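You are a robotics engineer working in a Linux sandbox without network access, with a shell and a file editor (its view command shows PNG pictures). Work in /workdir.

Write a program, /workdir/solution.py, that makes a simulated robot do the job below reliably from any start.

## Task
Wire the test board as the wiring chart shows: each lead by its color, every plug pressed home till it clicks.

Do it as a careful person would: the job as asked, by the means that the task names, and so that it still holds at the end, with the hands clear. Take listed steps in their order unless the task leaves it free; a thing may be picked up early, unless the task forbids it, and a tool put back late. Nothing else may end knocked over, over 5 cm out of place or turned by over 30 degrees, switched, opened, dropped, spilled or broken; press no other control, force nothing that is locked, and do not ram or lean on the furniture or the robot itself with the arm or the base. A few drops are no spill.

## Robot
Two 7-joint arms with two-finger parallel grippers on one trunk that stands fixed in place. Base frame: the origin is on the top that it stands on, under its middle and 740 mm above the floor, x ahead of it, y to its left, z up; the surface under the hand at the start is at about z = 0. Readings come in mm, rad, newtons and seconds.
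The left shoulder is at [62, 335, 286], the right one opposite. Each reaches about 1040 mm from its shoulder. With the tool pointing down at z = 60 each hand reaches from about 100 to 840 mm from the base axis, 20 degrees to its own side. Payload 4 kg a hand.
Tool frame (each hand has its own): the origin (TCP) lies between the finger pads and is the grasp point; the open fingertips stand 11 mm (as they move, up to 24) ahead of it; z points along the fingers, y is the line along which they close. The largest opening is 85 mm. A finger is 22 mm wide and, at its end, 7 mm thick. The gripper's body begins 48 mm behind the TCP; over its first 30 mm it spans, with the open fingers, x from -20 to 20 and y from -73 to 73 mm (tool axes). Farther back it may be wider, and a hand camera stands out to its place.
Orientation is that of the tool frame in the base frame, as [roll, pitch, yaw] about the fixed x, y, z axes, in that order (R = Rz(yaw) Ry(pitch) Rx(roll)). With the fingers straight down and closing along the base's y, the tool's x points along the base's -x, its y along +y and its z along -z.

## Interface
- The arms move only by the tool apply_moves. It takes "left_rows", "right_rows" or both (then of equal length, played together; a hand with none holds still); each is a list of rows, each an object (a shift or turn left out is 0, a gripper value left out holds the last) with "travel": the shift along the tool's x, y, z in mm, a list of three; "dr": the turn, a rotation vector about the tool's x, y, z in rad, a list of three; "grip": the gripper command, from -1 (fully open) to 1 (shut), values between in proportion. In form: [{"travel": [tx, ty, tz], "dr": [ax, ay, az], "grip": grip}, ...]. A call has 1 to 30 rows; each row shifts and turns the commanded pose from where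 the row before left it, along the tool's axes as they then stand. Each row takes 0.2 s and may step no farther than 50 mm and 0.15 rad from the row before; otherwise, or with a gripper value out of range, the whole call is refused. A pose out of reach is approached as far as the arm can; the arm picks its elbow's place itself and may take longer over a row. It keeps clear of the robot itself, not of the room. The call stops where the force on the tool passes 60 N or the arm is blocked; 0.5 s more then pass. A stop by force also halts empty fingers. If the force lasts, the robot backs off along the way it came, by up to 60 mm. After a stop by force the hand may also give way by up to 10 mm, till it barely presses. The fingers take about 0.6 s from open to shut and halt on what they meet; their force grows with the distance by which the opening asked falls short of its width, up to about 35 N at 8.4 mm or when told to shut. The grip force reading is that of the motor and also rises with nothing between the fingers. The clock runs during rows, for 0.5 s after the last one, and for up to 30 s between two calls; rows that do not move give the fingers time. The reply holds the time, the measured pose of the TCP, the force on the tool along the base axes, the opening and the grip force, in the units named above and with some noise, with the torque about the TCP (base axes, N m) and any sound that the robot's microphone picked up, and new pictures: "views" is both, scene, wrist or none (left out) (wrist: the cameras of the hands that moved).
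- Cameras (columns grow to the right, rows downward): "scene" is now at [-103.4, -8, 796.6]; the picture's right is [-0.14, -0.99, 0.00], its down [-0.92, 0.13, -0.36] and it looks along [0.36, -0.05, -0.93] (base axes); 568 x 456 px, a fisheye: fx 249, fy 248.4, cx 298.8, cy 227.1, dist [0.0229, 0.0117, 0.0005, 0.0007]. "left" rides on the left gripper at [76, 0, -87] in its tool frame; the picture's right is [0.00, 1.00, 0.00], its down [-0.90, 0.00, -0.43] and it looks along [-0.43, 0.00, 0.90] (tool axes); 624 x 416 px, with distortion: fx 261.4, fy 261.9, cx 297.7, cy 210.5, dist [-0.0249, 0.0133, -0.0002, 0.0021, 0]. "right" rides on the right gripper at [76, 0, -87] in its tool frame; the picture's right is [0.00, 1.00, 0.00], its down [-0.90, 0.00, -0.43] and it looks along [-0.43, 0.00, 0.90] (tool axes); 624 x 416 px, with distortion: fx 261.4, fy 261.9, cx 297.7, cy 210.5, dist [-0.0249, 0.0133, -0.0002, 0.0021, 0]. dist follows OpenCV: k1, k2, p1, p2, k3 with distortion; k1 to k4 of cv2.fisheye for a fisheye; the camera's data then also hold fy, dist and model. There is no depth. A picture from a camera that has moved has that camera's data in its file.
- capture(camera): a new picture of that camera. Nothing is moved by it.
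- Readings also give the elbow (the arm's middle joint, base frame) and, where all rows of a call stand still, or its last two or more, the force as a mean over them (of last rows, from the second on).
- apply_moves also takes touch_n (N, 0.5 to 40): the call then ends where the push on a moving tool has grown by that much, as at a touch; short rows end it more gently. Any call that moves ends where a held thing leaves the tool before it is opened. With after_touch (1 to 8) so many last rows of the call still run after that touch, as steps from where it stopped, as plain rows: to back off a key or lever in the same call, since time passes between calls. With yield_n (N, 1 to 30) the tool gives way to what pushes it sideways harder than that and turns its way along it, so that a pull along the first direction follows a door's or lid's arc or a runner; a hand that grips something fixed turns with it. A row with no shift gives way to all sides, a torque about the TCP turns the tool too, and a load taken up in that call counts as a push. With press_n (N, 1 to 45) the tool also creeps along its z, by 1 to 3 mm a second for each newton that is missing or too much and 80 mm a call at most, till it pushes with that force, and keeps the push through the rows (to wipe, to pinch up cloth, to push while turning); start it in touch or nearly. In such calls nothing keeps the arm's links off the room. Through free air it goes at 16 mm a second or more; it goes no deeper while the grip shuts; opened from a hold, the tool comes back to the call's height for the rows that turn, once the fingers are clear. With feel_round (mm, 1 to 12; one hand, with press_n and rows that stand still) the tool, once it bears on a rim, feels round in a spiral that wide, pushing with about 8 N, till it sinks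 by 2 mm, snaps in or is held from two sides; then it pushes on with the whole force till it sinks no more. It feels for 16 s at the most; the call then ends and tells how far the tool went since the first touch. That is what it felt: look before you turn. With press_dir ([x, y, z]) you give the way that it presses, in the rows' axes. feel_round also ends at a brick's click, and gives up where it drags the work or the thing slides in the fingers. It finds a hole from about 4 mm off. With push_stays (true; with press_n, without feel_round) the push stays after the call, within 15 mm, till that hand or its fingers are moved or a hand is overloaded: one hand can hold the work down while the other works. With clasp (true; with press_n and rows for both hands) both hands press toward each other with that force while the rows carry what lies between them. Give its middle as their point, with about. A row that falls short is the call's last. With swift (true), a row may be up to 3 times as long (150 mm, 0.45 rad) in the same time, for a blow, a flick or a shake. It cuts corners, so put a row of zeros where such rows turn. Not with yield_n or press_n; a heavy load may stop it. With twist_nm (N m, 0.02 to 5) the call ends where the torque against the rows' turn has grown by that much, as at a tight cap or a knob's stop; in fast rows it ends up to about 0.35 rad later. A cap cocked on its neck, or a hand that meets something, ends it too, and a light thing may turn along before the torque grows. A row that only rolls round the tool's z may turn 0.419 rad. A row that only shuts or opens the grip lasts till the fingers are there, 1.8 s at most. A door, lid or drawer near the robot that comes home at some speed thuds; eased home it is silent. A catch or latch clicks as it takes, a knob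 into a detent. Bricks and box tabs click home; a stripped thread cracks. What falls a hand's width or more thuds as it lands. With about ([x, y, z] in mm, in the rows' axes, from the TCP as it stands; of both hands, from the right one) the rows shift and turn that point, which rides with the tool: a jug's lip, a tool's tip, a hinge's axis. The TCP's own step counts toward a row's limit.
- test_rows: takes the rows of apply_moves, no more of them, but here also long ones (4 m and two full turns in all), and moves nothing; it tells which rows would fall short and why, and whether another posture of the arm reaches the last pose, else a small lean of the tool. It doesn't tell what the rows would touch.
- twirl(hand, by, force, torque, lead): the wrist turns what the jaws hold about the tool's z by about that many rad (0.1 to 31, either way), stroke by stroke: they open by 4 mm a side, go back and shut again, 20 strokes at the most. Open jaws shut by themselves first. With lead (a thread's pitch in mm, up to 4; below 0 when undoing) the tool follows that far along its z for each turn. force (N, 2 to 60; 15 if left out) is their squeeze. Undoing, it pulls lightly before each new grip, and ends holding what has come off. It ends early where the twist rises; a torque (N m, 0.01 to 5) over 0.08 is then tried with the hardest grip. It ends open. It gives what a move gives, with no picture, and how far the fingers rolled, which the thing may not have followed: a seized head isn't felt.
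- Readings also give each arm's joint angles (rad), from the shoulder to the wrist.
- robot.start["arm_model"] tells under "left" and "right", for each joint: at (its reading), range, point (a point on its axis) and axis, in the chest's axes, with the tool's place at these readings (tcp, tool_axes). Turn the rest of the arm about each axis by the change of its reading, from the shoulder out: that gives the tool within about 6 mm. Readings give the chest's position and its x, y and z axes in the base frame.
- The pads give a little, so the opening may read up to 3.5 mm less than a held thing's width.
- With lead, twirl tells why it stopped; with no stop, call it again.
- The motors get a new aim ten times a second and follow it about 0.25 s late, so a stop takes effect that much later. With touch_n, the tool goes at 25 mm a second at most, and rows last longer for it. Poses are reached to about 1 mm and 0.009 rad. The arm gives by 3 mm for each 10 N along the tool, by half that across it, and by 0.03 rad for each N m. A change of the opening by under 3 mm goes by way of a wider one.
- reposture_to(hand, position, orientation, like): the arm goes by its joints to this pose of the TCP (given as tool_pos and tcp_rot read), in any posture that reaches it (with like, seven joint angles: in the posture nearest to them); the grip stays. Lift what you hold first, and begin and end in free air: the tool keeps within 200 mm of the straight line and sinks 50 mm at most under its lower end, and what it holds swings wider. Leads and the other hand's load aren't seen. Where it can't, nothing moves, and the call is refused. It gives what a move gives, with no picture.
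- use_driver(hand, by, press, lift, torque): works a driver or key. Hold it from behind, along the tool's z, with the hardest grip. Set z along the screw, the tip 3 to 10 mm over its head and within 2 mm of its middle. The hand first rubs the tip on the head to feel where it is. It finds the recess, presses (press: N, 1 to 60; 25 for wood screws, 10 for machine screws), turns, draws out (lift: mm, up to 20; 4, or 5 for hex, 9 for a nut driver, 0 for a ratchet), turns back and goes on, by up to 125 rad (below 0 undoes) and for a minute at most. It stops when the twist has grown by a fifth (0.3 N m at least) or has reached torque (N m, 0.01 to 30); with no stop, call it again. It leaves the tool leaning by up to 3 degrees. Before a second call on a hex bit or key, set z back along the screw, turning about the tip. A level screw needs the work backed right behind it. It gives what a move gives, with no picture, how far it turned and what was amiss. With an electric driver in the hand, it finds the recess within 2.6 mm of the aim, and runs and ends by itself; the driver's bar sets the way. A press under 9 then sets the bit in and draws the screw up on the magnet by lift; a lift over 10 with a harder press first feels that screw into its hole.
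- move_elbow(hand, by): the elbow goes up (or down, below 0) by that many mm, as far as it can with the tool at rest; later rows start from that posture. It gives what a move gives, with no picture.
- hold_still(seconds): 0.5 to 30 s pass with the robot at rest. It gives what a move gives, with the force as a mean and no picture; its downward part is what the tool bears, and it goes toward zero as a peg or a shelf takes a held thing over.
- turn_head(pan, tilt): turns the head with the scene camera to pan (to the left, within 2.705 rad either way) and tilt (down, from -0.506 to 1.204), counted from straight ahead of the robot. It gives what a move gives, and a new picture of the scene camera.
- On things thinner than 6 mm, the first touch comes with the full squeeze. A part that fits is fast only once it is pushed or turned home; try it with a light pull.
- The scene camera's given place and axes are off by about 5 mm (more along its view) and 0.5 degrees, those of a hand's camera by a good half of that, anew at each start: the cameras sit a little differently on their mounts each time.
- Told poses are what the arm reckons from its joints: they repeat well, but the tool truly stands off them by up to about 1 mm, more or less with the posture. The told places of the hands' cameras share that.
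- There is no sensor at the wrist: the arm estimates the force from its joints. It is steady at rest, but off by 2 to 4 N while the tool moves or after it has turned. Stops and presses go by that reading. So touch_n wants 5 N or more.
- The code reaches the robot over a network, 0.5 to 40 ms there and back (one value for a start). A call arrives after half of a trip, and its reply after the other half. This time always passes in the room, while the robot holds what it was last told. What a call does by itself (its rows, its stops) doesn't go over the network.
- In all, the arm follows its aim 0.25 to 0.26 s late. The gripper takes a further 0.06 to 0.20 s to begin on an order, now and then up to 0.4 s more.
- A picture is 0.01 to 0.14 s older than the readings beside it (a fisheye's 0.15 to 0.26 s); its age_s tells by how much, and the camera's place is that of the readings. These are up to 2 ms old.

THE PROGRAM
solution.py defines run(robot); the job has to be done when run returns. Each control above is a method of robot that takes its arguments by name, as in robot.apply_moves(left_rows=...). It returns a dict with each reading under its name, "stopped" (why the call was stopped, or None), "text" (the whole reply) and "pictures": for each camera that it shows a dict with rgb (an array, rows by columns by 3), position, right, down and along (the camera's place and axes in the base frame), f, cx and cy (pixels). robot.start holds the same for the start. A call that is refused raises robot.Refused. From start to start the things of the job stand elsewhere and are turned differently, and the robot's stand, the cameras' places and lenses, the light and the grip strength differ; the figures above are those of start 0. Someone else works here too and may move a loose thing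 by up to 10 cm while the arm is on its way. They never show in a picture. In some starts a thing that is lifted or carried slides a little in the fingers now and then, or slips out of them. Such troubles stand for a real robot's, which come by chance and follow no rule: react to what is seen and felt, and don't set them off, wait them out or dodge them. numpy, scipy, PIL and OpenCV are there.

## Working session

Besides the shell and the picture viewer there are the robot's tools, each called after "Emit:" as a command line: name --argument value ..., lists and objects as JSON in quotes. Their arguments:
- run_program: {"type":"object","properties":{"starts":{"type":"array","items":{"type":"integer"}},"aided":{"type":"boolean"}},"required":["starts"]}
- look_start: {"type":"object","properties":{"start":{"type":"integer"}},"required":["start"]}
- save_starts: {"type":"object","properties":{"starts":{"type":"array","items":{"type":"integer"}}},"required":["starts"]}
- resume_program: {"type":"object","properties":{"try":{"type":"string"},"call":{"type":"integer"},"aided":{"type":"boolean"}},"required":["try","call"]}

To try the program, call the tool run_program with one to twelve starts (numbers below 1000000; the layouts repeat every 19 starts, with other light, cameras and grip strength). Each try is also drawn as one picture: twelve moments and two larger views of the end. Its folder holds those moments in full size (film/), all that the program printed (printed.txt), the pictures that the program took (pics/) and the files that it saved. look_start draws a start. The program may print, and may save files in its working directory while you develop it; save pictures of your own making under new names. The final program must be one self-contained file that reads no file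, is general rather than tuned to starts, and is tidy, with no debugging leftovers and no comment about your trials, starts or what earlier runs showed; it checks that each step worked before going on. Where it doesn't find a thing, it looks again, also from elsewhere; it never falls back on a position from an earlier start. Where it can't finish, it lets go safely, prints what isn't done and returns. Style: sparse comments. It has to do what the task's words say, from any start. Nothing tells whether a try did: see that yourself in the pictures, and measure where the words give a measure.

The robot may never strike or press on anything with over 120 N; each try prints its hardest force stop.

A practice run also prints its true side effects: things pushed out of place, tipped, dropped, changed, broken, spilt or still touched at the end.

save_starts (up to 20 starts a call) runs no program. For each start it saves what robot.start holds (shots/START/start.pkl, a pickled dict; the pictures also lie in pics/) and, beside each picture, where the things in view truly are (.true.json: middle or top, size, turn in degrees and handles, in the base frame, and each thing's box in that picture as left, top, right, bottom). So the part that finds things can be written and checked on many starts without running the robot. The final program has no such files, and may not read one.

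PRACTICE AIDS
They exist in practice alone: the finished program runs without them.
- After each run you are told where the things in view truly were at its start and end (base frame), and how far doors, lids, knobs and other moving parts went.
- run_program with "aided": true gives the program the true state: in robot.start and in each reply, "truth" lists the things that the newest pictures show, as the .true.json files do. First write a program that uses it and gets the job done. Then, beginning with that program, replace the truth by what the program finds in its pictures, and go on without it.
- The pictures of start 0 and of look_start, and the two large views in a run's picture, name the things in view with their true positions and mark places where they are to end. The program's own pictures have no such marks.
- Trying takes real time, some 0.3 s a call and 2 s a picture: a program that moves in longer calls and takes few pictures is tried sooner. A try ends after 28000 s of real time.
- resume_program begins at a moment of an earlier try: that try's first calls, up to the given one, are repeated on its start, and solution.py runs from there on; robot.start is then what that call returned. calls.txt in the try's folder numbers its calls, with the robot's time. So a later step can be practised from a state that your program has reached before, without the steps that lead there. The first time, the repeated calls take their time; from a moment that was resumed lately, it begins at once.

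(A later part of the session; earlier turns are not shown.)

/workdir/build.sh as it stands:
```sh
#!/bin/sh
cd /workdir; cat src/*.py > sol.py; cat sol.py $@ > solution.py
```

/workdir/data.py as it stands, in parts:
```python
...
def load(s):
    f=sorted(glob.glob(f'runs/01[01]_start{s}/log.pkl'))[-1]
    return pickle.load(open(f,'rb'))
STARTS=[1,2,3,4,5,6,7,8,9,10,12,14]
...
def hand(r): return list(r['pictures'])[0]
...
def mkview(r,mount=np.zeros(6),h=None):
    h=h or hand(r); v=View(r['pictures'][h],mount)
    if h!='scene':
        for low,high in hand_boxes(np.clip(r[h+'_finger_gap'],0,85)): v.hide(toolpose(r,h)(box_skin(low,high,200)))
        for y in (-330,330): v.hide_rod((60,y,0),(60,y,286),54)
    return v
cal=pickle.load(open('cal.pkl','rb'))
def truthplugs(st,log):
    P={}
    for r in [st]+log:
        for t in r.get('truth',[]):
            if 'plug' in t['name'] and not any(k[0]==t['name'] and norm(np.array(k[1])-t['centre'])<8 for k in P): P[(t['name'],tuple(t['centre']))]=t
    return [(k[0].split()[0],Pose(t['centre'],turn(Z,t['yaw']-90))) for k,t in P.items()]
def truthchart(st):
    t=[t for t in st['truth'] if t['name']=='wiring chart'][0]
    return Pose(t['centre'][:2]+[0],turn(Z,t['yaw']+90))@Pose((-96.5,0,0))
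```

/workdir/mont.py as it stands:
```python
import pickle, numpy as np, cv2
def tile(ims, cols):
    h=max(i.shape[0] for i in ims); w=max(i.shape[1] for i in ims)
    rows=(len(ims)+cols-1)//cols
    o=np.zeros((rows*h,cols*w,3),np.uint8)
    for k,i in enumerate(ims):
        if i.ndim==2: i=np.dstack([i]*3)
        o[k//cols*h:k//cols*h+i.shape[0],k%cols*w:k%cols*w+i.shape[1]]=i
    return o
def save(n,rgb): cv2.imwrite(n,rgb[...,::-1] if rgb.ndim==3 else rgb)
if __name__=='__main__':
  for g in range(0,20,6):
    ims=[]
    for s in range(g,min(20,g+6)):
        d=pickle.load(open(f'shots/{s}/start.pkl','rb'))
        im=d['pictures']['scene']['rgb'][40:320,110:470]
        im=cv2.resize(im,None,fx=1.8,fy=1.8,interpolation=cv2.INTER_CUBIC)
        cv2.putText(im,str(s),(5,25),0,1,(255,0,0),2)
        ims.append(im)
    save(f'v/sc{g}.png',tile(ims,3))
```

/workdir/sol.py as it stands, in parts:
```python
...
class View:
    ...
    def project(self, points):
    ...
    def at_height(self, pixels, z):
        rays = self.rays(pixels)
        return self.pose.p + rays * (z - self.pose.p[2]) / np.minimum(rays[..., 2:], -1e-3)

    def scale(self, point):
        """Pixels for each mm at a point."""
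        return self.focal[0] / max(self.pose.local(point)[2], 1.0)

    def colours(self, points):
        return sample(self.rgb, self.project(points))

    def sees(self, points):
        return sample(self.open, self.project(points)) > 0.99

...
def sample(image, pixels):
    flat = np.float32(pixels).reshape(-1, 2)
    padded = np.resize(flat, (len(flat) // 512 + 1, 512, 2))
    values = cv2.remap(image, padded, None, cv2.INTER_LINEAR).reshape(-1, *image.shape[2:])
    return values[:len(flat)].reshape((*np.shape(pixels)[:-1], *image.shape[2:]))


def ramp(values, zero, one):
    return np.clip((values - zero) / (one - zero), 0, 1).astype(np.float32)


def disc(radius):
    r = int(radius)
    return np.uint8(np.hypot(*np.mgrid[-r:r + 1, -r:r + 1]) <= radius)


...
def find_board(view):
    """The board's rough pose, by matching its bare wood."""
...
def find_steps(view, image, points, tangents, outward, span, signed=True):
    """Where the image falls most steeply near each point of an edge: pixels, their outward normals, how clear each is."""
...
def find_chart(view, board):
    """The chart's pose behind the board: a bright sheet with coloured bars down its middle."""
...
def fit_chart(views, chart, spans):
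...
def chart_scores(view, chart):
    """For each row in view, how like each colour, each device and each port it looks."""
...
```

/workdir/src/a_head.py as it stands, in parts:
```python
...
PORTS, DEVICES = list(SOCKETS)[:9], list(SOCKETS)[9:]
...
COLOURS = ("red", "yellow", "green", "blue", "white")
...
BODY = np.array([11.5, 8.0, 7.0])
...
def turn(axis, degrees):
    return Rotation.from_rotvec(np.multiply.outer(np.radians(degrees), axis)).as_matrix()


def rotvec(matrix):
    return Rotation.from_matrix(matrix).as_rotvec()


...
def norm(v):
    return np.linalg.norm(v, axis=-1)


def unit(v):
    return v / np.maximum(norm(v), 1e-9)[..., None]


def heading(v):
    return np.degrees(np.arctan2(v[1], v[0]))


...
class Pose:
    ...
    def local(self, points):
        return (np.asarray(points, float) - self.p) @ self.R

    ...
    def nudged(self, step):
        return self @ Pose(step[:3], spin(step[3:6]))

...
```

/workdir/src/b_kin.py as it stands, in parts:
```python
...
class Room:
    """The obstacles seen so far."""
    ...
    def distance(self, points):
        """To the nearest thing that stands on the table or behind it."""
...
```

View /workdir/v/a.png

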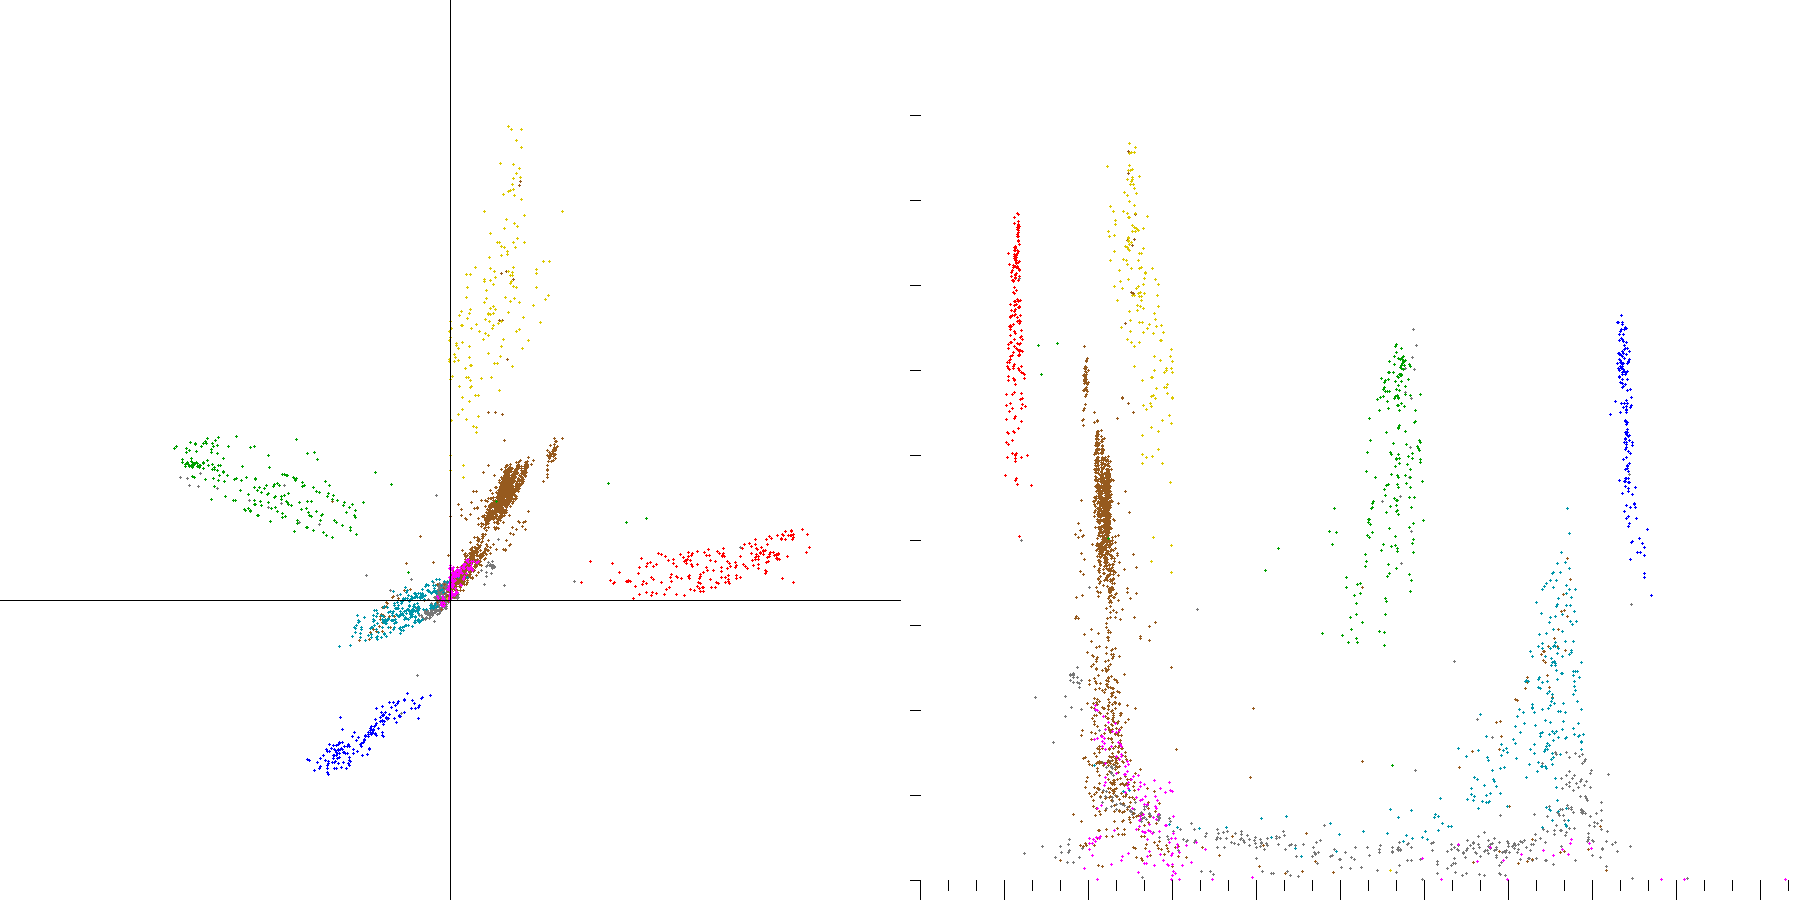

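```bash
cd /workdir && cat > src/d_plug.py <<'E'


# ---------------------------------------------------------------- plugs

def hue_match(rgb, colour):
    r, g, b = np.moveaxis(np.log(rgb + 20), -1, 0)
    if colour == "red":
        return (r - g - abs(g - b)) / 0.55
    if colour == "yellow":
        return (g - b - 1.5 * abs(r - g)) / 0.5
    if colour == "green":
        return np.minimum(0.7 * (g - r), g - b) / 0.28
    return (b - g - 0.6 * abs(g - r)) / 0.27


def matte(view, colour, scale):
    """About 1 where a lead of that colour shows and 0 elsewhere; scale is in pixels for each mm."""
    if colour != "white":
        return np.float32(np.clip(hue_match(view.rgb, colour) - 0.15, 0, 1.1) / 0.85)
    light = np.log(view.rgb[..., 2] + 20)
    filled = np.where(view.open > 0, light, 9).astype(np.float32)
    kernel = np.ones((2 * int(18 * scale) + 1,) * 2, np.uint8)
    ground = cv2.morphologyEx(cv2.morphologyEx(filled, cv2.MORPH_CLOSE, disc(2)), cv2.MORPH_OPEN, kernel)
    vivid = np.ptp(view.rgb, axis=2) / (view.rgb.max(2) + 20)
    return np.float32(np.clip((light - ground - 0.05) / 0.4, 0, 1.3)) * ramp(vivid, 0.36, 0.24)


def plug_edges():
    """Points on the body's edges with each edge's direction and the normals of its two faces."""
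    rows = []
    for along, one, two in ((X, Y, Z), (Y, X, Z), (Z, X, Y)):
        for a in (one, -one):
            for b in (two, -two):
                shares = (-0.75, -0.25, 0.25, 0.75) if along[0] else (-0.65, 0.65)
                rows += [((a + b + share * along) * BODY, along, a, b) for share in shares]
    return np.moveaxis(np.array(rows), 1, 0)


def plug_contour(eyes, colour, edges=plug_edges()):
    """A plug's outline from each eye, in its own frame: points, tangents, outward directions and weights."""
    points, tangents, a, b = edges
    sight = unit(eyes[:, None] - points)
    across = np.cross(tangents, sight)
    weights = norm(across) * (((sight * a).sum(-1) > 0) != ((sight * b).sum(-1) > 0))
    if colour == "white":
        weights = weights * np.where(a[:, 0] > 0, 0.0, np.where(a[:, 0] < 0, 2.0, 1.0))
    outward = unit(across) * np.sign((across * (a + b)).sum(-1))[..., None]
    depth, radius = np.repeat([[-17.0, -20.0, -23.0, -28.0], [3.1, 2.9, 2.7, 2.0]], 2, 1)
    side = np.cross(X, unit(eyes))[:, None] * np.tile([1, -1], 4)[:, None]
    sleeve = depth[:, None] * X + radius[:, None] * unit(side)
    return (np.concatenate([points - 0.3 * outward, sleeve], 1), np.r_[tangents, [X] * 8],
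            np.concatenate([outward, unit(side)], 1), np.concatenate([weights, 0.8 * norm(side) ** 2], 1))


def plug_scores(view, image, colour, places, turns, margin):
    """How well plugs at these poses match a matte, and how much of each is in view."""
    points, _, outward, weights = plug_contour(np.einsum("ni,nij->nj", view.pose.p - places, turns), colour)
    inner, outer = (view.project(places[:, None] + (points + d * outward) @ turns.transpose(0, 2, 1)) for d in (-margin, margin))
    seen = weights * (np.minimum(sample(view.open, inner), sample(view.open, outer)) > 0.99)
    contrast = np.minimum(sample(image, inner) - sample(image, outer), 0.8) / 0.8
    solid = np.minimum(sample(image, view.project(places)) / 0.5, 1)
    return solid * (seen * contrast).sum(1) / weights.sum(1), seen.sum(1) / weights.sum(1)


def fit_plug(views, mattes, colour, pose, prior, spans=(4, 3, 2, 1.5)):
    def misses(step):
        moved = pose.nudged(step)
        return np.concatenate([((view.project(moved(points)) - pixels) * normals).sum(1) * weights
                               for view, (points, pixels, normals, weights) in zip(views, steps)] + [prior(moved)])

    for span in spans:
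        steps = []
        for view, image in zip(views, mattes):
            (points,), tangents, (outward,), (weights,) = plug_contour(pose.local(view.pose.p)[None], colour)
            pixels, normals, clear = find_steps(view, image, pose(points), tangents @ pose.R.T, outward @ pose.R.T,
                                                np.clip(span * view.scale(pose.p), 1, 12))
            steps.append((points, pixels, normals, np.sqrt(weights) * ramp(clear, 0.06, 0.3)))
        pose = pose.nudged(least_squares(misses, np.zeros(6), loss="soft_l1", f_scale=0.7,
                                         x_scale=(1, 1, 1, 0.1, 0.1, 0.1), max_nfev=12).x)
    return pose


def lying(pose):
    """How unlike a plug that lies on one of its faces a pose is."""
    return np.array([min(pose.p[2] - BODY[2], 0) * 2, (pose.p[2] - BODY[2]) / 15, 3 * pose.R[2, 0], 4 * pose.R[2, 1] * pose.R[2, 2]])


def find_plugs(views, colour, allowed):
    """Poses of the plugs of one colour that the last view shows where allowed(points) holds, the clearest first."""
    def scores(places, turns, margin):
        score, seen = np.array([plug_scores(v, m, colour, places, turns, margin) for v, m in zip(views, mattes)]).sum(0)
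        return score / np.maximum(seen, 0.6 + 0.2 * len(views))

    mattes = [matte(view, colour, view.focal[0] / view.pose.p[2]) for view in views]
    view, heights = views[-1], (7, 12, 19, 27, 35, 43, 51, 60)
    pixels = np.moveaxis(np.indices(view.open.shape)[::-1], 0, -1)
    thick = ndimage.distance_transform_edt(mattes[-1] * view.open > 0.35)
    pixels, thick = pixels[thick > 2], thick[thick > 2]
    if not len(pixels):
        return []
    ground = view.at_height(pixels, BODY[2])
    thick = thick * view.pose.local(ground)[:, 2] / view.focal[0]
    order = [k for k in np.argsort(-thick) if 4.5 < thick[k] < 18]
    seeds = pixels[order][np.unique(np.round(ground[order, :2] / 4), axis=0, return_index=True)[1]]
    places = np.concatenate([view.at_height(seeds, z) for z in heights]) if len(seeds) else np.zeros((0, 3))
    places = places[allowed(places)]
    for other, image in zip(views, mattes):
        places = places[~other.sees(places) | (sample(cv2.blur(image, (3, 3)), other.project(places)) > 0.35)]
    if not len(places):
        return []
    turns = turn(Z, np.arange(0, 360, 15.0))
    table = np.array([scores(places, np.broadcast_to(R, (len(places), 3, 3)), 3.0) for R in turns]) - places[:, 2] / 600
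    found, left = [], table.max(0)
    for _ in range(8):
        k = left.argmax()
        if left[k] < 0.25:
            break
        pose = fit_plug(views, mattes, colour, Pose(places[k], turns[table[:, k].argmax()]), lying)
        found.append((scores(pose.p[None], pose.R[None], 1.8)[0], pose))
        left[norm(np.cross(places - places[k], unit(places[k] - view.pose.p))) < 9] = 0
    plugs = []
    for score, pose in sorted(found, key=lambda f: -f[0]):
        if score > 0.3 and allowed(pose.p[None])[0] and all(norm(pose.p - other.p) > 14 for _, other in plugs):
            plugs.append((score, pose))
    return plugs
E
./build.sh; cat > t_plug.py <<'E'
from data import *
import time,sys
for s in STARTS:
    st,log=load(s); TP=truthplugs(st,log); room=Room(); room.chart=truthchart(st)
    for col in COLOURS:
        rs=[r for r in log if r['tag']==col]
        if not rs: continue
        h=hand(rs[0]); p,R,m=cal[s,h]; room.board=Pose(p,R)
        allowed=lambda P:(room.distance(P)>3)&(norm(P-room.board.p)<560)
        line=f'{s} {col:6}'
        for name,rr in (('side',[r for r in log if r['tag']=='side' and hand(r)==h][::-1]),('near',rs)):
            t=time.process_time()
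            F=find_plugs([mkview(r,m) for r in rr],col,allowed)
            line+=f' | {name} {time.process_time()-t:.1f}s'
            for sc,P in F:
                T=min([T for c,T in TP if c==col],key=lambda T:norm(T.p-P.p))
                d=T.local(P.p); a=np.degrees(rotvec(T.R.T@P.R))
                if norm(d)>20: line+=f' X{sc:.2f}'
                elif name=='side': line+=f' {sc:.2f}[{norm(d):.0f} {a[2]:.0f}]'
                else: line+=f' {sc:.2f}[{d[0]:.1f} {d[1]:.1f} {d[2]:.1f}/{a[0]:.0f} {a[1]:.0f} {a[2]:.0f}]'
        print(line)
E
python t_plug.py
```

```text
1 red    | side 0.3s 0.96[2 -0] 0.96[2 -0] | near 0.3s 1.00[1.1 0.7 2.6/1 -4 -0] 0.99[0.2 0.6 1.3/-5 2 -1]
1 yellow | side 0.7s 0.68[2 -3] 0.60[2 5] X0.31 | near 0.3s 0.99[-0.5 -1.0 1.3/-4 7 -1] 0.97[-0.7 -1.5 1.0/-0 1 -1]
1 green  | side 0.5s 0.90[1 -3] 0.87[2 -0] X0.47 | near 0.4s 1.00[-0.6 0.4 0.5/-0 -2 0] 0.98[-0.7 -0.2 0.3/-4 -7 -0] X0.41
1 blue   | side 0.4s 0.94[4 0] 0.52[16 2] | near 0.3s 1.00[-0.7 0.2 3.3/2 -1 -0] 0.98[-1.1 -0.1 1.0/-5 2 -2]
1 white  | side 2.8s 0.97[2 -0] 0.94[1 -0] X0.56 | near 3.3s 0.93[0.2 0.4 8.4/0 23 0] 0.91[-0.5 0.6 0.5/-8 -5 1] X0.60 X0.51 X0.50 X0.48
2 red    | side 0.4s 0.99[1 -1] 0.99[1 -2] | near 0.3s 1.00[-1.7 0.2 3.2/-0 3 -0] 0.94[-0.7 0.2 -0.1/-2 7 -2]
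2 yellow | side 0.3s 0.95[4 1] 0.94[5 -1] | near 0.2s 0.99[-1.6 -0.5 1.8/0 12 -0] 0.97[-2.1 -0.1 3.7/-8 -4 -1]
2 green  | side 0.2s 0.71[11 0] 0.36[16 -2] | near 0.2s 0.83[-1.2 1.4 -0.3/-5 -0 -1] 0.50[-14.7 0.4 8.0/-60 -7 -13]
2 blue   | side 0.4s 0.95[5 1] 0.93[1 2] X0.45 X0.35 | near 0.3s 1.00[-1.3 -0.2 -0.1/0 -3 0] 0.98[-1.0 0.0 -0.0/-4 -9 1]
2 white  | side 3.4s 1.00[2 0] 1.00[0 -1] X0.79 X0.69 X0.45 | near 1.9s 0.98[-3.2 -1.5 12.2/8 3 0] 0.97[-0.5 0.6 4.5/0 34 0] X0.77 X0.63 X0.52 X0.50
3 red    | side 0.4s 0.98[2 -2] 0.98[2 -3] | near 0.4s 1.00[-2.2 -1.2 3.0/-0 3 -0] 0.99[-1.8 -1.4 -0.0/-3 4 -2] X0.68
3 yellow | side 0.4s 0.73[1 3] X0.35 0.32[9 2] | near 0.3s 0.99[-1.6 -0.2 0.1/-8 12 -2] 0.99[-1.4 0.5 0.2/5 12 -1]
3 green  | side 0.3s 0.95[4 -4] | near 0.3s 0.99[-4.0 -0.5 2.0/6 12 -0] 0.99[-4.1 0.0 2.7/-5 16 -3]
3 blue   | side 0.3s 0.92[2 1] 0.86[2 1] | near 0.3s 1.00[-1.2 0.6 1.6/0 -2 1] 0.97[-1.4 0.8 0.7/-3 -5 1]
3 white  | side 2.2s 1.00[3 1] 1.00[3 0] X0.57 X0.44 | near 3.3s 0.96[-2.6 -1.2 3.2/2 46 0] 0.96[-2.6 0.9 10.4/-12 7 -0] X0.56 X0.56 X0.54
4 red    | side 0.3s 0.64[0 -1] | near 0.4s 0.99[-0.4 -0.1 2.7/5 17 -1] 0.96[0.3 -1.2 0.3/-4 -1 -1]
4 yellow | side 0.3s 0.72[6 4] 0.66[2 -1] | near 0.3s 0.93[-0.5 2.0 -0.0/2 -4 1] 0.92[-0.7 1.4 -0.1/-5 -6 -1]
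4 green  | side 0.1s | near 0.3s 0.99[-2.4 -0.3 1.0/6 11 -1] 0.98[-1.9 -0.7 0.8/-4 8 -3]
4 blue   | side 0.4s 0.98[3 1] 0.98[2 -0] | near 0.4s 1.00[-2.0 1.1 -0.0/-2 -3 -1] 1.00[-1.2 1.3 -0.0/-5 -1 -1]
4 white  | side 1.9s 0.91[1 0] 0.59[2 -172] X0.54 X0.36 | near 1.1s 0.98[-0.0 -0.9 2.2/-14 -19 2] 0.97[-1.4 -1.1 10.0/-2 6 0] X0.37
5 red    | side 0.3s 0.97[5 1] 0.96[5 1] | near 0.2s 0.99[1.9 1.7 1.0/1 6 1] 0.99[1.9 1.2 0.5/-0 3 -0]
5 yellow | side 0.4s 0.96[2 0] 0.93[1 2] | near 0.4s 0.99[-1.1 -0.7 0.5/-6 -6 0] 0.97[-0.9 0.3 1.3/0 -4 -0]
5 green  | side 0.0s | near 0.2s 1.00[-1.3 2.9 1.2/0 12 -0] 0.98[-1.1 1.6 1.0/-4 10 -3]
5 blue   | side 0.4s 0.93[5 -1] 0.92[5 -1] | near 0.4s 1.00[-0.7 -0.3 1.2/0 -2 0] 0.96[-0.5 -0.6 -0.0/-1 -4 -0] 0.85[-4.3 2.8 14.7/-10 -17 2]
5 white  | side 2.7s 0.74[5 -3] X0.37 | near 1.6s 1.00[-0.9 2.1 5.0/-0 -5 -0] 1.00[-0.8 1.7 2.6/-7 -13 1] X0.61 X0.45
6 red    | side 0.5s 0.97[3 -1] 0.96[19 -0] 0.71[6 -0] | near 0.4s 0.99[-1.2 1.4 6.0/2 11 1] 0.96[0.7 1.2 1.6/-1 -5 1]
6 yellow | side 0.4s 0.96[2 0] 0.95[2 -0] | near 0.3s 0.99[-1.8 -1.1 1.4/1 -1 1] 0.98[-1.1 -1.9 0.8/-5 -4 -0]
6 green  | side 0.1s X0.33 | near 0.4s 0.93[-2.7 1.4 0.1/1 -4 0] 0.87[-2.6 1.0 2.2/-1 21 -2] X0.36
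6 blue   | side 0.1s | near 0.3s 1.00[-1.6 -0.9 2.4/1 -2 1] 0.98[-0.9 -1.1 1.8/-3 -6 1]
6 white  | side 4.2s 0.96[5 0] 0.94[10 -0] X0.57 | near 1.9s 0.95[1.8 0.7 4.8/-7 -2 -1] 0.86[1.7 -0.2 4.6/-13 -5 -2] X0.52 X0.52
7 red    | side 0.4s 0.98[1 -0] 0.96[1 -2] | near 0.4s 1.00[0.4 -0.9 3.7/-1 2 0] 0.97[1.0 -1.0 -0.0/-4 6 -2]
7 yellow | side 0.3s 0.61[3 3] | near 0.3s 1.00[-2.1 -0.7 2.4/-1 -4 0] 1.00[-1.2 -0.6 1.6/-6 -3 -0]
7 green  | side 0.2s 0.93[2 -1] 0.88[2 -0] | near 0.3s 1.00[-0.6 -1.0 1.2/-0 -4 -0] 1.00[-1.1 -1.2 0.3/-6 -5 -0]
7 blue   | side 0.2s 0.88[2 1] 0.84[2 0] | near 0.3s 0.99[-2.1 -0.2 1.3/2 13 1] 0.98[-2.0 -0.4 0.8/-3 3 -0]
7 white  | side 2.4s 0.99[3 0] 0.98[3 0] X0.57 X0.51 X0.50 | near 4.2s 0.97[-1.8 -1.6 1.0/5 7 -0] 0.86[-0.3 -0.6 3.8/-9 -6 0] X0.73 X0.58 X0.44 X0.40
8 red    | side 0.3s 0.96[2 0] 0.94[2 -0] | near 0.4s 1.00[-1.0 1.1 1.1/-0 1 -1] 0.99[-1.2 1.2 2.4/-5 30 -5]
8 yellow | side 0.3s 0.85[0 -0] | near 0.3s 1.00[-1.5 -0.6 -0.0/-1 -2 0] 0.99[-1.1 -1.1 -0.1/-9 -3 -1]
8 green  | side 0.3s 0.87[3 -2] 0.60[11 1] | near 0.4s 1.00[-3.7 0.3 0.2/0 -4 -0] 0.96[-3.5 -0.3 -0.0/-5 -5 -0]
8 blue   | side 0.7s 0.89[6 -2] 0.88[4 -2] X0.39 | near 0.5s 1.00[-1.6 0.1 5.7/0 1 -1] 0.97[-1.1 -0.3 1.6/-2 2 -2] 0.74[-1.4 2.5 16.0/-11 48 -7]
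8 white  | side 1.8s 0.96[3 -1] 0.85[2 1] X0.53 X0.41 | near 1.5s 1.00[-1.2 0.7 -0.0/-4 -4 -1] 0.99[-1.8 0.3 -0.1/-8 -12 1] X0.45 X0.41
9 red    | side 0.6s 0.96[4 -2] 0.95[6 -4] | near 0.4s 1.00[0.2 1.6 -0.0/-3 2 -1] 0.96[0.9 2.8 -0.2/-4 3 -2] 0.51[-15.2 4.7 2.6/-2 5 159]
9 yellow | side 0.3s 0.54[3 -1] 0.43[20 5] | near 0.3s 0.96[-1.4 -0.2 -0.1/1 -2 0] 0.95[-1.1 -0.5 -0.1/-5 -3 -1]
9 green  | side 0.4s 0.88[10 -0] 0.88[3 -0] | near 0.3s 0.97[-1.8 2.0 1.3/-3 7 -2] 0.93[-1.0 1.6 -0.0/-1 -5 0]
9 blue   | side 0.0s | near 0.3s 1.00[-0.9 -0.6 1.5/1 11 -0] 0.98[-1.6 -0.0 0.4/-2 -1 -1]
9 white  | side 3.8s 0.97[17 2] 0.95[14 2] X0.65 | near 1.3s 1.00[-1.1 1.8 5.0/-2 -1 -0] 0.97[-0.3 1.8 -0.0/-7 -15 3] X0.54 X0.47 X0.30
10 red    | side 0.4s 0.92[3 -1] 0.90[3 -0] | near 0.3s 1.00[0.5 -0.7 2.3/1 4 -1] 0.98[0.8 -1.3 1.5/-2 2 -2]
10 yellow | side 0.4s 0.98[3 2] 0.97[3 1] 0.39[18 160] | near 0.3s 0.99[-2.7 -0.2 1.8/-3 -7 -0] 0.96[-2.3 -0.3 -0.0/-8 -7 0]
10 green  | side 0.5s 0.83[6 1] 0.81[4 -1] X0.32 | near 0.3s 0.99[-2.4 -1.0 1.7/1 4 -0] 0.98[-2.3 -0.6 1.7/-5 4 -1]
10 blue   | side 0.4s 0.94[4 -1] 0.94[4 -0] | near 0.3s 1.00[-2.0 0.7 0.9/-0 12 -0] 0.98[-2.7 1.3 1.2/-3 9 -3]
10 white  | side 2.3s 0.89[2 -2] X0.50 X0.49 | near 0.4s 0.96[-0.2 -0.9 8.4/-1 8 1]
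12 red    | side 0.5s 0.85[0 -3] 0.80[0 -7] 0.51[14 -1] | near 0.3s 1.00[-0.1 0.8 1.7/1 -4 -0] 0.98[0.1 1.3 0.4/-4 -4 -1]
12 yellow | side 0.4s 0.99[2 2] 0.98[2 3] | near 0.3s 1.00[-1.8 0.0 1.8/-2 -2 -0] 0.99[-1.4 -0.9 -0.0/-7 -1 -1]
12 green  | side 0.4s 0.89[3 -1] 0.87[3 0] | near 0.3s 1.00[-2.0 1.0 2.3/0 9 0] 0.99[-2.1 1.2 1.9/-4 3 -1]
12 blue   | side 0.4s 0.96[4 2] 0.95[4 0] | near 0.3s 1.00[-2.9 -0.3 1.5/-1 -2 0] 0.98[-2.8 -0.2 0.5/-3 -2 -0]
12 white  | side 2.2s 0.94[3 1] 0.75[2 3] X0.55 X0.53 X0.43 | near 2.5s 1.00[-0.8 1.2 5.4/-0 -2 0] 0.97[-0.7 0.9 2.0/-11 -13 2] X0.56 X0.50 X0.38
14 red    | side 0.5s 0.95[2 -0] 0.94[2 -0] | near 0.3s 1.00[1.1 0.9 2.8/0 4 -0] 0.98[1.5 1.2 2.3/-5 -12 1]
14 yellow | side 0.5s 0.86[4 0] 0.81[2 2] | near 0.4s 1.00[-2.1 -0.5 1.8/-0 0 -0] 1.00[-2.3 0.4 -0.0/-6 1 -1] 0.42[-18.2 3.0 -0.0/-3 0 160]
14 green  | side 0.4s 0.93[2 -3] 0.89[2 -3] | near 0.3s 1.00[-1.0 1.0 2.0/0 -3 -0] 0.97[-1.0 1.5 0.2/-3 -3 -1]
14 blue   | side 0.3s 0.95[3 0] 0.95[3 1] | near 0.5s 0.99[-2.5 -0.3 1.6/0 13 0] 0.98[-2.3 0.1 0.7/-3 9 -2]
14 white  | side 3.2s 0.97[3 -1] 0.96[3 -0] X0.71 | near 2.4s 0.98[-1.1 1.1 6.5/-1 10 -0] 0.95[-1.1 2.3 3.4/-7 -8 2] X0.43
```

```bash
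cd /workdir && cat > t_ch.py <<'E'
from data import *
import time
for s in STARTS:
    st,log=load(s); T=truthchart(st); v=mkview(log[0]); B=find_board(v)
    t=time.process_time(); C=find_chart(v,B); t1=time.process_time()-t
    if C is None: print(s,'none'); continue
    w=[mkview(r,cal[s,'left'][2]) for r in log if r['tag']=='chart'][0]
    C2=fit_chart([w],C,(16,8,4,2))
    t=time.process_time(); sc=chart_scores(w,C2); t2=time.process_time()-t
    print(s,T.local(C.p)[:2],round(heading((T.R.T@C.R)[:,0]),1),T.local(C2.p)[:2],round(heading((T.R.T@C2.R)[:,0]),1),round(t1,1),round(t2,1),
      ' | '.join(' '.join(f'{n[r.argmax()][:2] if n is not PORTS else n[r.argmax()][-1]}:{np.diff(np.sort(r))[-1]:.2f}' for r in tb[1:]) for tb,n in zip(sc,(COLOURS,DEVICES,PORTS))))
E
python t_ch.py
```

```text
1 [ 5.27 11.11] -0.3 [-1.2   1.38] -0.6 0.2 0.5 ye:2.29 gr:1.23 bl:1.92 wh:0.87 | LE:0.40 RI:0.29 IN:0.29 BU:0.27 | 2:0.18 3:0.11 5:0.10 8:0.05
2 [11.36 -8.69] 0.0 [ 22.72 -17.43] -0.6 0.2 0.5 wh:0.98 wh:0.99 wh:0.99 wh:0.98 | LE:0.02 LE:0.01 IN:0.05 RI:0.01 | 1:0.03 5:0.00 6:0.00 8:0.00
3 [3.22 1.67] -0.6 [-1.75 -0.74] -0.1 0.3 0.5 ye:2.47 gr:1.26 bl:1.96 wh:0.89 | LE:0.40 RI:0.25 IN:0.29 BU:0.23 | 2:0.15 3:0.12 5:0.06 8:0.03
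4 [ 9.15 -2.95] 0.4 [-1.87 -1.55] 0.4 0.3 0.5 ye:2.53 gr:1.27 bl:1.97 wh:0.87 | LE:0.41 RI:0.30 IN:0.30 BU:0.26 | 2:0.18 3:0.11 5:0.08 8:0.03
5 [8.77 1.32] -1.0 [-1.35  1.66] -0.4 0.2 0.5 ye:2.24 gr:1.22 bl:1.85 wh:0.88 | LE:0.40 RI:0.29 IN:0.29 BU:0.23 | 2:0.16 3:0.11 5:0.07 8:0.04
6 [15.34 -0.02] -0.5 [ 18.72 -18.45] 0.6 0.2 0.5 wh:0.99 wh:0.99 wh:0.98 wh:0.99 | BU:0.02 IN:0.00 LE:0.03 IN:0.01 | 1:0.07 5:0.01 1:0.04 7:0.00
7 [ 4.13 -1.25] -0.5 [11.31  2.96] -3.5 0.3 0.5 ye:1.93 gr:0.62 wh:0.34 wh:0.96 | LE:0.00 LE:0.05 LE:0.00 BU:0.05 | 2:0.03 1:0.01 1:0.15 1:0.22
8 [0.05 1.48] -0.0 [-3.41 -0.44] 0.2 0.3 0.5 ye:2.31 gr:1.19 bl:1.91 wh:0.92 | LE:0.39 RI:0.24 IN:0.27 BU:0.24 | 2:0.13 3:0.12 5:0.04 8:0.03
9 [12.69  0.69] -0.9 [-1.08  0.43] -0.0 0.3 0.6 ye:2.35 gr:1.20 bl:1.85 wh:0.89 | LE:0.40 RI:0.30 IN:0.32 BU:0.26 | 2:0.19 3:0.11 5:0.09 8:0.04
10 [ 6.97 -0.63] 0.9 [ 0.11 -0.14] -0.1 0.3 0.5 ye:2.38 gr:1.29 bl:1.96 wh:0.94 | LE:0.41 RI:0.30 IN:0.35 BU:0.27 | 2:0.19 3:0.11 5:0.10 8:0.06
12 [9.59 6.75] -0.0 [14.96 33.98] -5.1 0.2 0.6 wh:0.98 wh:0.97 wh:0.99 wh:0.97 | LE:0.03 IN:0.00 BU:0.03 BU:0.04 | 8:0.03 8:0.03 8:0.01 R:0.08
14 [ 0.11 -1.95] -0.8 [0.98 0.89] -0.0 0.3 0.5 ye:2.45 gr:1.25 bl:1.92 wh:0.87 | LE:0.40 RI:0.30 IN:0.31 BU:0.27 | 2:0.18 3:0.11 5:0.11 8:0.06
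```

```bash
cd /workdir && cat > t_shape.py <<'E'
from data import *
res=.125
i,j=np.mgrid[0:260,0:620]
acc={}
for s in STARTS:
    st,log=load(s); TP=truthplugs(st,log)
    for r in log[1:]:
        p,R,m=cal[s,hand(r)]; v=mkview(r,m)
        for c,T in TP:
            e=unit(T.local(v.pose.p))
            if v.scale(T.p)<1.1 or not v.sees(T([(25,0,0),(-30,0,0),(0,12,0),(0,-12,0)])).all() or v.pose.local(T.p)[2]<60: continue
            if abs(e[0])<.2 and abs(e[1])<.25: k='top'
            elif abs(e[0])<.3 and abs(e[1])>.6: k='side'
            elif e[0]<-.4 and abs(e[1])<.3: k='back'
            else: continue
            ax=unit(X-e[0]*e); ay=np.cross(e,ax)*(1 if k!='side' else np.sign(e[1]))
            M=[matte(v,c,v.scale(T.p))]
            F=fit_plug([v],M,c,T,lambda P:np.r_[(P.p-T.p)*(.01,.01,10),100*rotvec(T.R.T@P.R)])
            P=F((j*res-45)[...,None]*ax+(16-i*res)[...,None]*ay)
            acc.setdefault((c,k),[]).append(v.colours(P))
ims=[]
for c in ('red','blue','green','white'):
    for k in ('top','side','back'):
        o=np.uint8(np.median(acc.get((c,k),[np.zeros((260,620,3))]),0)).copy()
        for x in range(-40,31,5): cv2.line(o,(int((x+45)/res),0),(int((x+45)/res),25 if x%10==0 else 12),(0,0,0) if x else (255,0,255))
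        for y in range(-15,16,5): cv2.line(o,(0,int((16-y)/res)),(12,int((16-y)/res)),(0,0,0))
        ims.append(o)
save('v/a.png',tile(ims,3))
print({t['name']:t['size'] for t in st['truth'] if 'plug' in t['name']})
E
python t_shape.py
```

```text
{'red plug': [16.0, 14.0, 44.0], 'yellow plug': [16.0, 14.0, 47.0], 'green plug': [16.0, 14.0, 47.0], 'blue plug': [16.0, 14.0, 47.0], 'white plug': [16.0, 14.0, 47.0]}
```

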